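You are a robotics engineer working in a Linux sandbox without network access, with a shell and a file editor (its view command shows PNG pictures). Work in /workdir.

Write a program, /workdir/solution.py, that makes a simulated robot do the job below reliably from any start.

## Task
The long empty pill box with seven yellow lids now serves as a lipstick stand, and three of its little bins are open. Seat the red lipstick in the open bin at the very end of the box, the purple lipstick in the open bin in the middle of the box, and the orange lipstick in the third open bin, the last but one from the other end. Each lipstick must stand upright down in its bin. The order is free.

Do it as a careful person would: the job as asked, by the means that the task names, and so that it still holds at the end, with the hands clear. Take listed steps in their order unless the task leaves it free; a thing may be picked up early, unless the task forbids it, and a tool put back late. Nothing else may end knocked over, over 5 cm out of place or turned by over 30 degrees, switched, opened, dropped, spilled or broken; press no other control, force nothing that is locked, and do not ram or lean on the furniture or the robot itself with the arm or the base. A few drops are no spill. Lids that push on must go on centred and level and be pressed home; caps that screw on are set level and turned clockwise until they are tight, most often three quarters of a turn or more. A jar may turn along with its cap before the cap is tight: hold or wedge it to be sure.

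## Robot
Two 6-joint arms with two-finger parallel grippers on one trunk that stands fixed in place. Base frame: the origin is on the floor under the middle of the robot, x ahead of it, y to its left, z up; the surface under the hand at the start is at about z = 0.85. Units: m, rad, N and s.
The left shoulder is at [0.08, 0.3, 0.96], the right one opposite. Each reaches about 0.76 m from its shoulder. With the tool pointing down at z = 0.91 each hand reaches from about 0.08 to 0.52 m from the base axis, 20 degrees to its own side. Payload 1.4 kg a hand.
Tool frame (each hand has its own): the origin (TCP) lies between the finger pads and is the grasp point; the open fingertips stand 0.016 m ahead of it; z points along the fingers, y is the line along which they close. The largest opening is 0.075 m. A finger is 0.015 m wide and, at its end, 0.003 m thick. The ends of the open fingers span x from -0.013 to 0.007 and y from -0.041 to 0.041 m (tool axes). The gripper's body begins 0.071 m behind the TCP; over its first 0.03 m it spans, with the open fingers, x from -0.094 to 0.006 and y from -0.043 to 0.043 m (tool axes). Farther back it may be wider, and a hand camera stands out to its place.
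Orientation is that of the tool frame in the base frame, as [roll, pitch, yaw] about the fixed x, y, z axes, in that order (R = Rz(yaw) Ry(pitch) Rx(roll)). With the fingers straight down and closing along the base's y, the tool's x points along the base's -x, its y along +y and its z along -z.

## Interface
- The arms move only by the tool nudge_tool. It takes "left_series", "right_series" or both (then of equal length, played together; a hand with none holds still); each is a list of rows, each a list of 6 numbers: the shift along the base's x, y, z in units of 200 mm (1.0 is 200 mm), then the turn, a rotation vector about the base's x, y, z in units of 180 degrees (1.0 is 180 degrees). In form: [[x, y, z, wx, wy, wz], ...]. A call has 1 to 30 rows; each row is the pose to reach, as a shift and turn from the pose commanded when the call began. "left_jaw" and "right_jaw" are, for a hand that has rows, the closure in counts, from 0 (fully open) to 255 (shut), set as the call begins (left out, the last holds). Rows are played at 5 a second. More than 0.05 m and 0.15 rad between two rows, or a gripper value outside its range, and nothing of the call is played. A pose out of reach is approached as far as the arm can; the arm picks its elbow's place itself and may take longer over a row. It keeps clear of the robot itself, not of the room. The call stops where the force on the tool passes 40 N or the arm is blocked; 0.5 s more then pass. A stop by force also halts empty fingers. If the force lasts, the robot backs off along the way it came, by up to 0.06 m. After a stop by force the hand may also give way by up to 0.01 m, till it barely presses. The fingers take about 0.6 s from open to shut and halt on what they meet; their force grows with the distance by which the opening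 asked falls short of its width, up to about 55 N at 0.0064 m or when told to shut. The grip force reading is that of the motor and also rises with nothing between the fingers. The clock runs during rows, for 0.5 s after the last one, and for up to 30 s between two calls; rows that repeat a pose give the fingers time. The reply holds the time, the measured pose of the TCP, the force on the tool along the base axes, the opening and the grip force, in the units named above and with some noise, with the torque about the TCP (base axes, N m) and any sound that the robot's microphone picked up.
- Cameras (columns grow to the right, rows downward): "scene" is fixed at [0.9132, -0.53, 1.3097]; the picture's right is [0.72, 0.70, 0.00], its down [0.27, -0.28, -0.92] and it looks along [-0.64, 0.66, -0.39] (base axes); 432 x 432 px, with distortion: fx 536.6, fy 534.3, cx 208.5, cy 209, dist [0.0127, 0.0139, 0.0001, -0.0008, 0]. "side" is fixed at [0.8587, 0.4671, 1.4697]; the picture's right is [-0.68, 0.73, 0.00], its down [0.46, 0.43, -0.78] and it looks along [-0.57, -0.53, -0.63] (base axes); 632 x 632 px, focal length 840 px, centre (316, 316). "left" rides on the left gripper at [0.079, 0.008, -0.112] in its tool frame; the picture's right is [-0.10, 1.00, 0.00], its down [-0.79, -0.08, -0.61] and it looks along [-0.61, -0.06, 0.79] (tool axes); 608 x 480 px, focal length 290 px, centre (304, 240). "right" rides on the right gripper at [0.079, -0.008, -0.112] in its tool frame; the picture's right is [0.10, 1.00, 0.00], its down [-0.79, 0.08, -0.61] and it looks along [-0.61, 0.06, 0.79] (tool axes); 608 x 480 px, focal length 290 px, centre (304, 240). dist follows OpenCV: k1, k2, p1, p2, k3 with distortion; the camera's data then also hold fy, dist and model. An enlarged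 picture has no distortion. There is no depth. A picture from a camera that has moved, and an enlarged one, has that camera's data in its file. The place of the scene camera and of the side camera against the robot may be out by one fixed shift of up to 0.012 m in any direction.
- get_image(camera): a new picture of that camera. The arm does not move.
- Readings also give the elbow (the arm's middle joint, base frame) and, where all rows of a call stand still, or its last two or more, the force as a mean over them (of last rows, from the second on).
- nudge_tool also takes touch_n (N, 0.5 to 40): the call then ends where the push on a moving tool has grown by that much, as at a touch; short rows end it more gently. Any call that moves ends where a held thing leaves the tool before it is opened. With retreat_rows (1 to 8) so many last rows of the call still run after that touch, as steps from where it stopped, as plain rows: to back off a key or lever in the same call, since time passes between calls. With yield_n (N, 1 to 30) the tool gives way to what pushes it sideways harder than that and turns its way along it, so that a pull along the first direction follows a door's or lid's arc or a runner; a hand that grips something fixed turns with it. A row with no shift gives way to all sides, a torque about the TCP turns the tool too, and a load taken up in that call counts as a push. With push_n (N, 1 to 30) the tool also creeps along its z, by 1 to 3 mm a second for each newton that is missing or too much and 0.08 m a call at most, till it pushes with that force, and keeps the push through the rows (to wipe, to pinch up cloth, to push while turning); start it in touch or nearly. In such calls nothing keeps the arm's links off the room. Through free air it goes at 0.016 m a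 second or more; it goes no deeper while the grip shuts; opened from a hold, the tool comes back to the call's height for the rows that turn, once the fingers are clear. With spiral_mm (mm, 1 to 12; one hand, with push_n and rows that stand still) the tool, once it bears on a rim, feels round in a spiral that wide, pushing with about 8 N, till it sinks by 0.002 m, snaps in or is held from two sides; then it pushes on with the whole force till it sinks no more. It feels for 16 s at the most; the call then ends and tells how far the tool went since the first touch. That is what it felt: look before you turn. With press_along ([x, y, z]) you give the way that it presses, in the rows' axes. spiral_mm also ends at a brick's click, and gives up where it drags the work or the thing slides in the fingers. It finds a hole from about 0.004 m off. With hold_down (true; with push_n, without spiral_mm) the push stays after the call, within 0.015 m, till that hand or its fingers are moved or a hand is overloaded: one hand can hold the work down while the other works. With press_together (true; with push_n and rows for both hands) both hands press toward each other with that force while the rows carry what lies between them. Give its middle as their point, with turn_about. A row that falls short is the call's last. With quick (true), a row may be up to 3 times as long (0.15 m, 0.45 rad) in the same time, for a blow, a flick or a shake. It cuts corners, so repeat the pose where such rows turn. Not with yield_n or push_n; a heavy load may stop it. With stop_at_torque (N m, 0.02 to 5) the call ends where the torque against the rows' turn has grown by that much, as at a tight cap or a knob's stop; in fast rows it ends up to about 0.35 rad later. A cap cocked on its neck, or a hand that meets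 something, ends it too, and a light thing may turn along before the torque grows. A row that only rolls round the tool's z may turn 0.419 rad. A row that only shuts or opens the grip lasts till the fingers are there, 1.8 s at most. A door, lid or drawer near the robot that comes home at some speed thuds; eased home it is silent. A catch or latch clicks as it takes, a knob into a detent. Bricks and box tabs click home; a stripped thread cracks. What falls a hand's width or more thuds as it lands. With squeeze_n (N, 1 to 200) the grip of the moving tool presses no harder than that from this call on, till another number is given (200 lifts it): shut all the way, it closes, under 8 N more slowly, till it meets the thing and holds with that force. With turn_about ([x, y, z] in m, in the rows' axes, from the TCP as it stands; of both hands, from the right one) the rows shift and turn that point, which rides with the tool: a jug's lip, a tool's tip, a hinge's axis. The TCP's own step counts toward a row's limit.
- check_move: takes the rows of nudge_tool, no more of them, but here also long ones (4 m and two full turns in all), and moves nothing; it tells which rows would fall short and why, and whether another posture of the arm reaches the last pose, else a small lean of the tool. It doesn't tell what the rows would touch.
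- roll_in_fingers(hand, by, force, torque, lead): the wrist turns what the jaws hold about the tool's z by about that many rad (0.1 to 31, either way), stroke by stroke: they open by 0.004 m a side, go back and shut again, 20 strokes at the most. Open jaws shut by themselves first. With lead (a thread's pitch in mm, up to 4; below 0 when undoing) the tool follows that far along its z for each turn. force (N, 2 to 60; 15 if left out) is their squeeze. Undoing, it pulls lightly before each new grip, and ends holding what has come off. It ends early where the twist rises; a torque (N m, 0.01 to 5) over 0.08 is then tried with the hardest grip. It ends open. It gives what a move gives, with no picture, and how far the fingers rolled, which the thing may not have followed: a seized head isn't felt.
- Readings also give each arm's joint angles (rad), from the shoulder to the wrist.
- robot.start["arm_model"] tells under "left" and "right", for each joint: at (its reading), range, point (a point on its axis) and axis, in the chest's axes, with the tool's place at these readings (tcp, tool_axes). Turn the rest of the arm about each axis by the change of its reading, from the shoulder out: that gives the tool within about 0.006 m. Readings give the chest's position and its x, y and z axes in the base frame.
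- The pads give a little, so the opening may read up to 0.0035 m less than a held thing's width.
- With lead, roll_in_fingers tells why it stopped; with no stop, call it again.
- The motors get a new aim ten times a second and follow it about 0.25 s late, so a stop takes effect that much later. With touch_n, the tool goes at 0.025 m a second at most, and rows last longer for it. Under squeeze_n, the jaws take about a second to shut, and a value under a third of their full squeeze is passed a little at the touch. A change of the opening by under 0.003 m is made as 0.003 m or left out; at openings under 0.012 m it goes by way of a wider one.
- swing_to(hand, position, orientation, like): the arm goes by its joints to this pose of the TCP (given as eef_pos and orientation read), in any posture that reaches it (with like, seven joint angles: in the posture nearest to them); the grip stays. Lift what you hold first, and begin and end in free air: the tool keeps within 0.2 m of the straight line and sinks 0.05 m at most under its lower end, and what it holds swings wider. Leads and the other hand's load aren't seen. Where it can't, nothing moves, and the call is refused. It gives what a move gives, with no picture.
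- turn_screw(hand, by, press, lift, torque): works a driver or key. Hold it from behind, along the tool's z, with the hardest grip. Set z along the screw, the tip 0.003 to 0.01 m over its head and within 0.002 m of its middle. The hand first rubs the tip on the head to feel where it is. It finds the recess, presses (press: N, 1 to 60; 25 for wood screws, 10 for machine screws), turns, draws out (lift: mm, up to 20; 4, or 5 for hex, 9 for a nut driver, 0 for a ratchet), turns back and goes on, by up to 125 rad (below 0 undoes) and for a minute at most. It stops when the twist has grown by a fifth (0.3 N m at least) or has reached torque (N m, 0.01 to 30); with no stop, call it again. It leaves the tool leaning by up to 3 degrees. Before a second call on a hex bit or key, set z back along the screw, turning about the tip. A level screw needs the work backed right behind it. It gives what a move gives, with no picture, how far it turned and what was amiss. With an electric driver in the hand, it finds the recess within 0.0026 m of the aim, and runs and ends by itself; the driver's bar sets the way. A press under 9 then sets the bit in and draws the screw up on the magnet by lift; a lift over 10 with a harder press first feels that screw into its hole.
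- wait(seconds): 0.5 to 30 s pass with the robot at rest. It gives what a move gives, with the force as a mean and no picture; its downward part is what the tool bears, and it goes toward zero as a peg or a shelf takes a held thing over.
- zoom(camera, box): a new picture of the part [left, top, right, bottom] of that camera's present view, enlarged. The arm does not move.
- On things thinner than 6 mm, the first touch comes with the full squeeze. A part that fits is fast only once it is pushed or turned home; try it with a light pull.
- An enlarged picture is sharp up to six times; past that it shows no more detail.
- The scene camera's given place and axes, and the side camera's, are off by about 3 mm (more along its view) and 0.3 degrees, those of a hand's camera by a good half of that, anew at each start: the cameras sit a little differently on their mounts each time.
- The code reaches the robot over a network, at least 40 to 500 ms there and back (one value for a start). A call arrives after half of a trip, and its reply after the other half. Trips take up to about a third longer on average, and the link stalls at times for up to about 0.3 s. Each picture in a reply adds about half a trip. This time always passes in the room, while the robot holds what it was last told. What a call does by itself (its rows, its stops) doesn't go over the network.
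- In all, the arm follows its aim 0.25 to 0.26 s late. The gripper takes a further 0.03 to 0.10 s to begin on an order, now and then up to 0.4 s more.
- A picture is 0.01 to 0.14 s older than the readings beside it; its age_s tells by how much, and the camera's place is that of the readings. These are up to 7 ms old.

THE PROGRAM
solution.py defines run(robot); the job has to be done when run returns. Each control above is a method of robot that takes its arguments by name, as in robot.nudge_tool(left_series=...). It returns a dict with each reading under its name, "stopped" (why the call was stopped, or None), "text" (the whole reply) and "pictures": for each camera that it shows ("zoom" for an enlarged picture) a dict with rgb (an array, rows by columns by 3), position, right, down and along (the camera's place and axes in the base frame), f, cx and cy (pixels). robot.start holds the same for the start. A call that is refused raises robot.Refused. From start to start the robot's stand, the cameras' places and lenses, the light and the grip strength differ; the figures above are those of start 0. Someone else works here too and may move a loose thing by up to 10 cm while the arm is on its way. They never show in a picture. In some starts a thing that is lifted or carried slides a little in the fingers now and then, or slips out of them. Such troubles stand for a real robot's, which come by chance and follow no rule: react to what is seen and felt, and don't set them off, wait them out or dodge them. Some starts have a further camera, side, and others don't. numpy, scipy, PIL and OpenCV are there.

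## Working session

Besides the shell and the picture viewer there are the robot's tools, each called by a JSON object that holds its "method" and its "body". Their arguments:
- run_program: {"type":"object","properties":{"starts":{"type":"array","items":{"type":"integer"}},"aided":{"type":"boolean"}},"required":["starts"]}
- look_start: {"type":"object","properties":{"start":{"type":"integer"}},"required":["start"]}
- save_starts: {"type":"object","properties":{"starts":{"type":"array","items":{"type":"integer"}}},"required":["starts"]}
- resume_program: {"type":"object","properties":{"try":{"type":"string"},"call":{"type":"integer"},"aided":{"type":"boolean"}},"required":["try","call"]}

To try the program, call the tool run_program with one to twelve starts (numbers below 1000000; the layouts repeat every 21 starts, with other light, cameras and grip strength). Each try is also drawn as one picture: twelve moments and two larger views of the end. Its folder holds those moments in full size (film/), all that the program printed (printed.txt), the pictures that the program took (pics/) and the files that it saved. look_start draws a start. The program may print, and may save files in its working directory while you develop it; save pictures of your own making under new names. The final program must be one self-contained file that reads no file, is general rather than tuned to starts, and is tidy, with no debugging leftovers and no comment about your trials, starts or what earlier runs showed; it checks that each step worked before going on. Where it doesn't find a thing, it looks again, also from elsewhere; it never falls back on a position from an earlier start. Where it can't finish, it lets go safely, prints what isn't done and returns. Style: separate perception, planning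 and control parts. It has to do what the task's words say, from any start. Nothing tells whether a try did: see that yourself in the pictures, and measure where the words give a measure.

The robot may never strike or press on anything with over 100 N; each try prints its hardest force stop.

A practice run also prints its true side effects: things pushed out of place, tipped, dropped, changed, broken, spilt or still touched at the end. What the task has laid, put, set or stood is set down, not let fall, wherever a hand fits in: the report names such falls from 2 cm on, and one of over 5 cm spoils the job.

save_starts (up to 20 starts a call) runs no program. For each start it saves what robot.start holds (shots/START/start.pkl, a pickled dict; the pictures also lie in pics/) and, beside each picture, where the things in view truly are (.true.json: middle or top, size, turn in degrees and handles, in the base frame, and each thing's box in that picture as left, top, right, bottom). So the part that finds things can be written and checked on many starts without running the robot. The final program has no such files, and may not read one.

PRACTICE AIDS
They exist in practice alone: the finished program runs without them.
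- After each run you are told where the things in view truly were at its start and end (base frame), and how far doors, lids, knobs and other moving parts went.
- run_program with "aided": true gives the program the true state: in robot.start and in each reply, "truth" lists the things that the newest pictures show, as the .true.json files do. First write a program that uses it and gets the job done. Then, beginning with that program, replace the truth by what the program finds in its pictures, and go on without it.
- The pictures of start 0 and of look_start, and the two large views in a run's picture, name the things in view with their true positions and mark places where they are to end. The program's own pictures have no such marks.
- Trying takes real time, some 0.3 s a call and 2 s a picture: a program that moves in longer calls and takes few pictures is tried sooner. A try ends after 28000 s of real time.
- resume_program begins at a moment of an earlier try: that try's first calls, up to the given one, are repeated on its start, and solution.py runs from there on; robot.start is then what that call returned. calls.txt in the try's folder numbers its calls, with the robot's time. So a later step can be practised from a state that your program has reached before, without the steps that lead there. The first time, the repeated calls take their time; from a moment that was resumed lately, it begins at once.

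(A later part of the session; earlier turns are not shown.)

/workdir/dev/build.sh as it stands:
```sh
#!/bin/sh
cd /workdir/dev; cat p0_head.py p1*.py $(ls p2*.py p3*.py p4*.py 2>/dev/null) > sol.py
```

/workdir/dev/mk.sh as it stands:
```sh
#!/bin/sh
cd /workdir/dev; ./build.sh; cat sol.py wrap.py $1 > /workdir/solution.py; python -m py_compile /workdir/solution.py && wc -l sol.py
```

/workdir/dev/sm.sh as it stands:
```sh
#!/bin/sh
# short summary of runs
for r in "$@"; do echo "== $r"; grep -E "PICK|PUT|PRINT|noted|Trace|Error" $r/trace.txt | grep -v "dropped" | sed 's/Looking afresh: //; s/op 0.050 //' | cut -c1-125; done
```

```bash
cd /workdir; dev/sm.sh runs/012_start49 runs/012_start48
```

```text
== runs/012_start49
  11.7 #6   noted red [532.0 115.6 850.0] [0.0 0.0 1.0]
  11.7 #6   noted purple [531.6 -4.9 850.0] [0.0 -0.0 1.0]
  11.7 #6   noted orange [532.0 -126.3 850.0] [0.0 -0.0 1.0]
  11.7 #6 PICK red left lean 45 th 45 az -10 at [532.0 115.6 850.0] ax [0.0 0.0 1.0] sc 3.48
  37.5 #16 PUT red left lean 46 th 46 az -2 at [636.7 80.6 853.0] ax [0.0 -0.0 1.0] sc 3.47
  52.4 #25   noted red [555.4 99.5 860.4] [-0.8 -0.6 -0.0]
  52.4 #25   noted purple [532.2 -4.7 850.0] [-0.0 -0.0 1.0]
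  52.4 #25   noted orange [532.2 -124.7 850.0] [0.0 0.0 1.0]
  52.4 #25 PICK purple left lean 55 th 55 az -20 at [532.2 -4.7 850.0] ax [-0.0 -0.0 1.0] sc 3.45
  77.2 #35 PUT purple left lean 54 th 54 az -10 at [632.0 -17.6 853.0] ax [-0.0 -0.0 1.0] sc 2.96
  94.0 #44   noted red [554.6 97.7 860.4] [-0.8 -0.6 0.0]
  94.0 #44   noted purple [483.8 -86.6 860.4] [0.9 -0.3 0.0]
  94.0 #44   noted orange [531.4 -126.6 850.0] [0.0 0.0 1.0]
  94.0 #44 PICK orange right lean 50 th 50 az 10 at [531.4 -126.6 850.0] ax [0.0 0.0 1.0] sc 3.48
 118.4 #54 PUT orange right lean 50 th 50 az -0 at [629.2 -73.6 853.0] ax [-0.0 0.0 1.0] sc 3.00
 133.9 #63   noted red [554.8 96.3 860.4] [-0.8 -0.5 0.0]
 133.9 #63   noted purple [485.4 -88.3 860.4] [0.9 -0.3 0.0]
 133.9 #63   noted orange [581.8 -129.2 860.4] [0.2 -1.0 0.0]
 133.9 #63 PICK red left lean 55 th 35 az 33 at [554.8 96.3 860.4] ax [-0.8 -0.5 0.0] sc 1.31
 165.1 #74 PUT red left lean 55 th 55 az -9 at [634.1 80.5 853.0] ax [-0.0 -0.0 1.0] sc 3.47
 193.3 #88 PICK purple right lean 130 th 40 az -18 at [483.9 -99.4 860.4] ax [0.9 -0.3 0.0] sc 3.38
 228.3 #104 PUT purple right lean 132 th 42 az 77 at [487.6 -38.7 860.4] ax [0.3 1.0 0.0] sc 3.19
 253.0 #117 PICK orange right lean 135 th 48 az -56 at [580.2 -127.9 860.4] ax [0.3 -1.0 -0.0] op 0.034 sc 0.65
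 288.0 #132 PUT orange right lean 135 th 45 az 90 at [497.0 -161.3 860.4] ax [0.0 1.0 0.0] sc 2.03
 320.6 #147 PICK purple left lean 55 th 35 az -103 at [492.4 -38.6 860.4] ax [0.2 1.0 -0.0] sc 1.31
 358.9 #166 PUT purple left lean 54 th 54 az -20 at [644.4 -12.9 853.0] ax [-0.0 -0.0 1.0] sc 3.46
 361.4 #167 PRINT stopped in row 6 (left hand): the held thing left the tool; the commanded pose is now the measured one.
 372.7 #174   noted purple [499.0 21.5 860.4] [0.4 0.9 -0.0]
 372.7 #174   noted orange [500.9 -150.1 860.4] [-0.0 1.0 -0.0]
 372.7 #174 PICK orange left lean -50 th 41 az -77 at [500.9 -150.1 860.4] ax [-0.0 1.0 -0.0] sc 2.69
 385.9 #177 PRINT the orange lipstick is not where it was.
 394.6 #183   noted purple [499.8 23.2 860.4] [0.4 0.9 -0.0]
 394.6 #183   noted orange [501.2 -150.3 860.4] [-0.0 1.0 0.0]
 394.6 #183 PICK purple right lean 130 th 40 az 65 at [499.8 23.2 860.4] ax [0.4 0.9 -0.0] sc 3.00
 425.2 #199 PUT purple right lean 132 th 42 az 89 at [496.6 -39.9 860.4] ax [0.0 1.0 0.0] sc 2.14
 450.9 #213 PICK orange left lean -45 th 46 az -80 at [501.2 -150.3 860.4] ax [-0.0 1.0 0.0] sc 2.43
 469.2 #219 PRINT the orange lipstick has moved.
 478.5 #225   noted purple [501.8 -33.8 860.4] [-0.0 1.0 0.0]
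 478.5 #225   noted orange [501.5 -149.8 860.4] [0.0 1.0 0.0]
 478.5 #225 PICK purple left lean -45 th 45 az -88 at [501.8 -33.8 860.4] ax [-0.0 1.0 0.0] sc 2.93
 501.8 #235 PUT purple left lean -45 th 45 az 44 at [497.0 175.6 850.0] ax [0.0 0.0 1.0] sc 2.16
 526.8 #248 PICK orange left lean -45 th 46 az -85 at [498.3 -151.7 860.4] ax [0.1 1.0 0.0] sc 2.90
 556.7 #262 PUT orange left lean -44 th 44 az 45 at [497.0 115.6 850.0] ax [0.0 0.0 1.0] sc 2.04
 581.3 #275 PICK purple left lean 55 th 55 az 20 at [499.9 182.8 850.0] ax [-0.0 -0.0 1.0] sc 3.33
 608.2 #286 PUT purple left lean 52 th 52 az -10 at [635.6 -5.6 853.0] ax [-0.0 -0.0 1.0] sc 3.05
 625.9 #296 PICK orange right lean 50 th 50 az 20 at [513.7 108.2 850.0] ax [0.0 0.0 1.0] sc 3.45
 657.3 #310 PUT orange right lean 50 th 50 az -0 at [630.9 -66.5 853.0] ax [-0.0 0.0 1.0] sc 3.34
 708.1 #332 PRINT All three lipsticks stand in their bins.
== runs/012_start48
  12.3 #6   noted red [486.2 169.3 850.0] [-0.0 -0.0 1.0]
  12.3 #6   noted purple [485.5 50.1 850.0] [0.0 0.0 1.0]
  12.3 #6   noted orange [484.0 -70.4 850.0] [-0.0 0.0 1.0]
  12.3 #6 PICK red left lean 45 th 45 az -10 at [486.2 169.3 850.0] ax [-0.0 -0.0 1.0] sc 3.49
  41.0 #16 PUT red left lean 46 th 46 az -2 at [588.8 136.9 853.0] ax [-0.0 0.0 1.0] sc 3.48
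  57.0 #25   noted red [507.6 151.6 860.4] [-1.0 -0.0 -0.0]
  57.0 #25   noted purple [484.5 52.3 850.0] [0.0 -0.0 1.0]
  57.0 #25   noted orange [482.9 -68.0 850.0] [-0.0 -0.0 1.0]
  57.0 #25 PICK purple left lean 45 th 45 az -20 at [484.5 52.3 850.0] ax [0.0 -0.0 1.0] sc 3.47
  84.5 #35 PUT purple left lean 45 th 45 az -0 at [587.7 40.5 853.0] ax [0.0 -0.0 1.0] sc 3.45
 100.9 #44   noted red [508.0 153.0 860.4] [-1.0 -0.0 0.0]
 100.9 #44   noted purple [522.1 54.0 859.1] [0.9 0.2 0.5]
 100.9 #44   noted orange [482.6 -67.4 850.0] [0.0 -0.0 1.0]
 100.9 #44 PICK orange right lean 50 th 50 az 20 at [482.6 -67.4 850.0] ax [0.0 -0.0 1.0] sc 3.47
 133.1 #57 PUT orange right lean 50 th 50 az -0 at [585.9 -6.3 853.0] ax [0.0 0.0 1.0] sc 3.44
 149.9 #66   noted red [508.0 151.3 860.4] [-1.0 -0.0 -0.0]
 149.9 #66   noted purple [522.5 53.1 858.6] [0.9 0.2 0.5]
 149.9 #66   noted orange [525.4 -0.9 860.4] [-1.0 -0.0 -0.0]
 149.9 #66 PICK red left lean -45 th 46 az 10 at [508.0 151.3 860.4] ax [-1.0 -0.0 -0.0] sc 3.19
 180.8 #76 PUT red left lean -45 th 45 az 38 at [589.8 136.5 853.0] ax [0.0 0.0 1.0] sc 0.77
 211.3 #89 PICK purple left lean 115 th 53 az 11 at [522.5 53.1 858.6] ax [0.9 0.2 0.5] sc 2.69
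 253.8 #107 PRINT stopped in row 8 (left hand): the held thing left the tool; the commanded pose is now the measured one.
 261.9 #113   noted purple [515.9 50.0 859.3] [0.9 0.2 0.4]
 261.9 #113   noted orange [524.7 -2.1 860.4] [-1.0 -0.1 -0.0]
 261.9 #113 PICK orange right lean -50 th 40 az 3 at [524.7 -2.1 860.4] ax [-1.0 -0.1 -0.0] sc 3.43
 297.8 #127 PUT orange right lean -50 th 50 az -30 at [485.5 -9.9 850.0] ax [0.0 0.0 1.0] sc 1.77
 332.3 #142 PICK purple left lean 115 th 48 az 10 at [515.9 50.0 859.3] ax [0.9 0.2 0.4] sc 2.57
 379.2 #160 PUT purple left lean 116 th 26 az -76 at [441.5 83.9 860.4] ax [0.3 -1.0 0.0] sc 2.95
 407.2 #174 PICK orange right lean 50 th 50 az 20 at [491.2 -21.5 850.0] ax [0.0 0.0 1.0] sc 3.46
 440.5 #188 PUT orange right lean 50 th 50 az -0 at [585.2 -6.5 853.0] ax [0.0 -0.0 1.0] sc 3.37
 462.7 #200 PICK purple right lean 55 th 35 az 108 at [445.1 107.0 860.4] ax [0.3 -1.0 0.0] sc 1.19
 494.8 #213 PUT purple right lean 54 th 54 az 18 at [587.1 53.3 853.0] ax [0.0 -0.0 1.0] sc 3.36
 557.2 #237 PRINT All three lipsticks stand in their bins.
```

```bash
cd /workdir; cat dev/common.py dev/replay.py dev/t_plan3.py dev/t_plan.py; ls runs/012_start49 runs/012_start49/film
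```

```text
import pickle, json, glob, numpy as np, cv2
def load(n): return pickle.load(open(f'/workdir/shots/{n}/start.pkl','rb'))
def truth(n):
    out={}
    for f in glob.glob(f'/workdir/shots/{n}/pics/*.true.json'):
        for t in json.load(open(f))['things']:
            k=t['name']
            if k=='lipstick cap': k+=str(t['centre'])
            out[k]=t
    return out
def save(name,rgb): cv2.imwrite(f'/workdir/view/{name}.png',np.ascontiguousarray(rgb[:,:,::-1]))
def montage(ims,cols,size=None):
    if size: ims=[cv2.resize(i,size,interpolation=cv2.INTER_AREA) for i in ims]
    while len(ims)%cols: ims.append(np.zeros_like(ims[0]))
    return np.vstack([np.hstack(ims[i:i+cols]) for i in range(0,len(ims),cols)])
def pic(run,name):
    d=json.load(open(f'/workdir/runs/{run}/pics/{name}.json'))
    d={k:(np.array(v) if isinstance(v,list) else v) for k,v in d.items()}
    d['rgb']=cv2.imread(f'/workdir/runs/{run}/pics/{name}.png')[:,:,::-1].copy()
    return d
np.set_printoptions(suppress=True,linewidth=170,precision=4)
def log(run):
    L=pickle.load(open(f'/workdir/runs/{run}/log.pkl','rb'))
    for e in L:
        if e.get('kind')=='pic': e['pic']['rgb']=cv2.imdecode(e['pic']['rgb'],cv2.IMREAD_UNCHANGED)
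    return L
def calls(run):
    s,L=pickle.load(open(f'/workdir/runs/{run}/log.pkl','rb'))
    for n,kw,o in L:
        for p in (o.get('pictures') or {}).values(): p['rgb']=cv2.imdecode(p['rgb'],cv2.IMREAD_UNCHANGED)
    return s,L
# replays a logged run with the current code and records the perception calls
import sys;sys.path.insert(0,'/workdir/dev')
from common import *
import sol
class Done(BaseException): pass
class Fake:
    class Refused(Exception): pass
    def __init__(s,run,upto=10**9):
        s.start,s.L=calls(run);s.i=0;s.upto=min(upto,len(s.L))
    def __getattr__(s,n):
        def call(**kw):
            if s.i>=s.upto or s.L[s.i][0]!=n: raise Done
            s.i+=1;return s.L[s.i-1][2]
        return call
def replay(run,upto=10**9):
    r=Fake(run,upto);rec=[];old={}
    for name in('find_lipstick','find_held','find_box'):
        old[name]=f=getattr(sol,name)
        def g(*a,f=f,name=name):
            import copy
            v=copy.copy(a[0]);o=f(*a);rec.append((name,r.i,(v,)+a[1:],o));return o
        setattr(sol,name,g)
    try: sol.run(r)
    except Done: pass
    for k,f in old.items(): setattr(sol,k,f)
    return rec
from t_plan import *
import sys
from multiprocessing import Pool
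def cases():
    rng=np.random.default_rng(1);out=[]
    for bx in (.58,.63):
        for c,seated in (('red',()),('purple',('red',)),('orange',('red','purple')),('purple',('red','orange'))):
            sc=mk(bx,0);seat=sc.box.seat(c).p
            def add(name,axis,foot): out.append((bx,c,seated,name,unit(np.array(axis,float)),np.array(foot,float)))
            add('lean-x80',[-.985,0,.17],seat+[.016,0,.02]);add('lean-x67',[-.92,0,.39],seat+[.014,0,.012])
            add('lean+y',[0,.45,.89],seat+[0,-.005,.004]);add('lean+x',[.6,0,.8],seat+[-.009,0,.006])
            add('lids y',[0,1,0],seat+[-.003,-.035,.031]);add('lids x',[-1,0,0],seat+[.035,.03*(1 if c!='red' else -1),.031])
            add('wall',[0,1,0],seat+[-.031,-.03,.0074]);add('lean on wall',[.9,0,.43],seat+[-.065,.0,.006])
            add('foot up on wall',[-.9,0,-.43],seat+[-.003,.0,.036])
            n=0
            while n<5:
                ax=heading(rng.uniform(0,6.28));mid=np.array([bx-rng.uniform(.03,.15),seat[1]+rng.uniform(-.05,.05),.85+RADIUS])
                if mid[0]+abs(ax[0])*.035+abs(ax[1])*RADIUS>bx-.02: continue
                add('lying %.0f hd %.0f'%((mid[0]-bx)*1e3,np.degrees(np.arctan2(ax[1],ax[0]))),ax,mid-.035*ax);n+=1
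    return out
def go(case):
    bx,c,seated,name,axis,foot=case
    sc=mk(bx,0)
    for o in seated: sc.lipsticks[o]=sc.box.seat(o)
    for o in BIN_OF:
        if o!=c and o not in seated and np.linalg.norm(lipstick_shape(pose_along(axis,foot))[:,:2]-sc.lipsticks[o].p[:2],axis=1).min()<.022: return 'skip'
    sc.lipsticks[c]=pose_along(axis,foot);steps=[];t0=time.time()
    while not sc.is_seated(c) and len(steps)<5:
        r=plan_pick(sc,H,c)
        if r is None: steps.append('NONE');break
        p=plan_put(sc,H,r.hand,c,r.grip);z=r.grip.z
        steps.append('%s%.0f@%.0f/%.0f(%.1f,%.1f)'%(r.hand.side[0],np.degrees(np.arctan2(z[0],-z[2])),r.grip.p[2]*1e3,r.opening*1e3,r.score,p.score));sc.note(c,p.resting)
    return '%.2f %s%d %-18s %s %.0fs'%(bx,c[0],len(seated),name,' '.join(steps),time.time()-t0)
if __name__=='__main__':
    import os
    R=Pool(2).map(go,cases(),1);pickle.dump(R,open('/tmp/plan3.pkl','wb'))
    bad=[r for r in R if 'NONE' in r or r.count('@')>4]
    print(len(R),len(bad));print('\n'.join(bad))
from common import *
from sol import *
import time
class Fake:
    def __init__(s,n): s.start=load(n)
def mk(bx,by):
    sc=Scene();sc.box=Box(Pose(np.eye(3),np.array([bx,by,.85])),1)
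    for c,d in zip(BIN_OF,(.12,0,-.12)): sc.lipsticks[c]=Pose(np.eye(3),np.array([bx-.1,by+d,.85]))
    sc.note_spots();return sc
H=[Hand(Fake(0),s) for s in('left','right')]
def show(r):
    if r is None: return 'None'
    t=r.resting@r.grip;z=r.grip.z
    return '%s lean %.0f th %.0f az %.0f at %s ax %s op %.3f sc %.2f room %.2f'%(r.hand.side,np.degrees(np.arctan2(z[0],-z[2])),angle_between(t.z,-UP),np.degrees(np.arctan2(t.z[1],t.z[0])),r.resting.p.round(2),r.resting.z.round(1),r.opening,r.score,r.hand.solve([t])[1][0])
if __name__=='__main__':
  for bx,by in((.58,0),(.58,.05),(.63,.05),(.63,0)):
    sc=mk(bx,by)
    for c in BIN_OF:
        t0=time.time();r=plan_pick(sc,H,c);t1=time.time();p=plan_put(sc,H,r.hand,c,r.grip)
        print(c,show(r),'|',show(p),round(t1-t0,1));sc.lipsticks[c]=p.resting
runs/012_start49:
calls.txt
film
film.png
log.pkl
pics
printed.txt
solution.py
trace.txt

runs/012_start49/film:
00_0s.png
01_35s.png
02_59s.png
03_94s.png
04_134s.png
05_176s.png
06_253s.png
07_321s.png
08_416s.png
09_567s.png
10_633s.png
11_708s.png
```

```bash
cd /workdir/dev; ./mk.sh; tail -5 ../solution.py
```

```text
1294 sol.py
def run(robot):
    try: _run(_Proxy(robot))
    except Exception: _say(_tb.format_exc());_print(_tb.format_exc()[-900:])
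    finally:
        open('trace.txt','w').write('\n'.join(_T)+'\n');_pk.dump((robot.start,_LOG),open('log.pkl','wb'))
```

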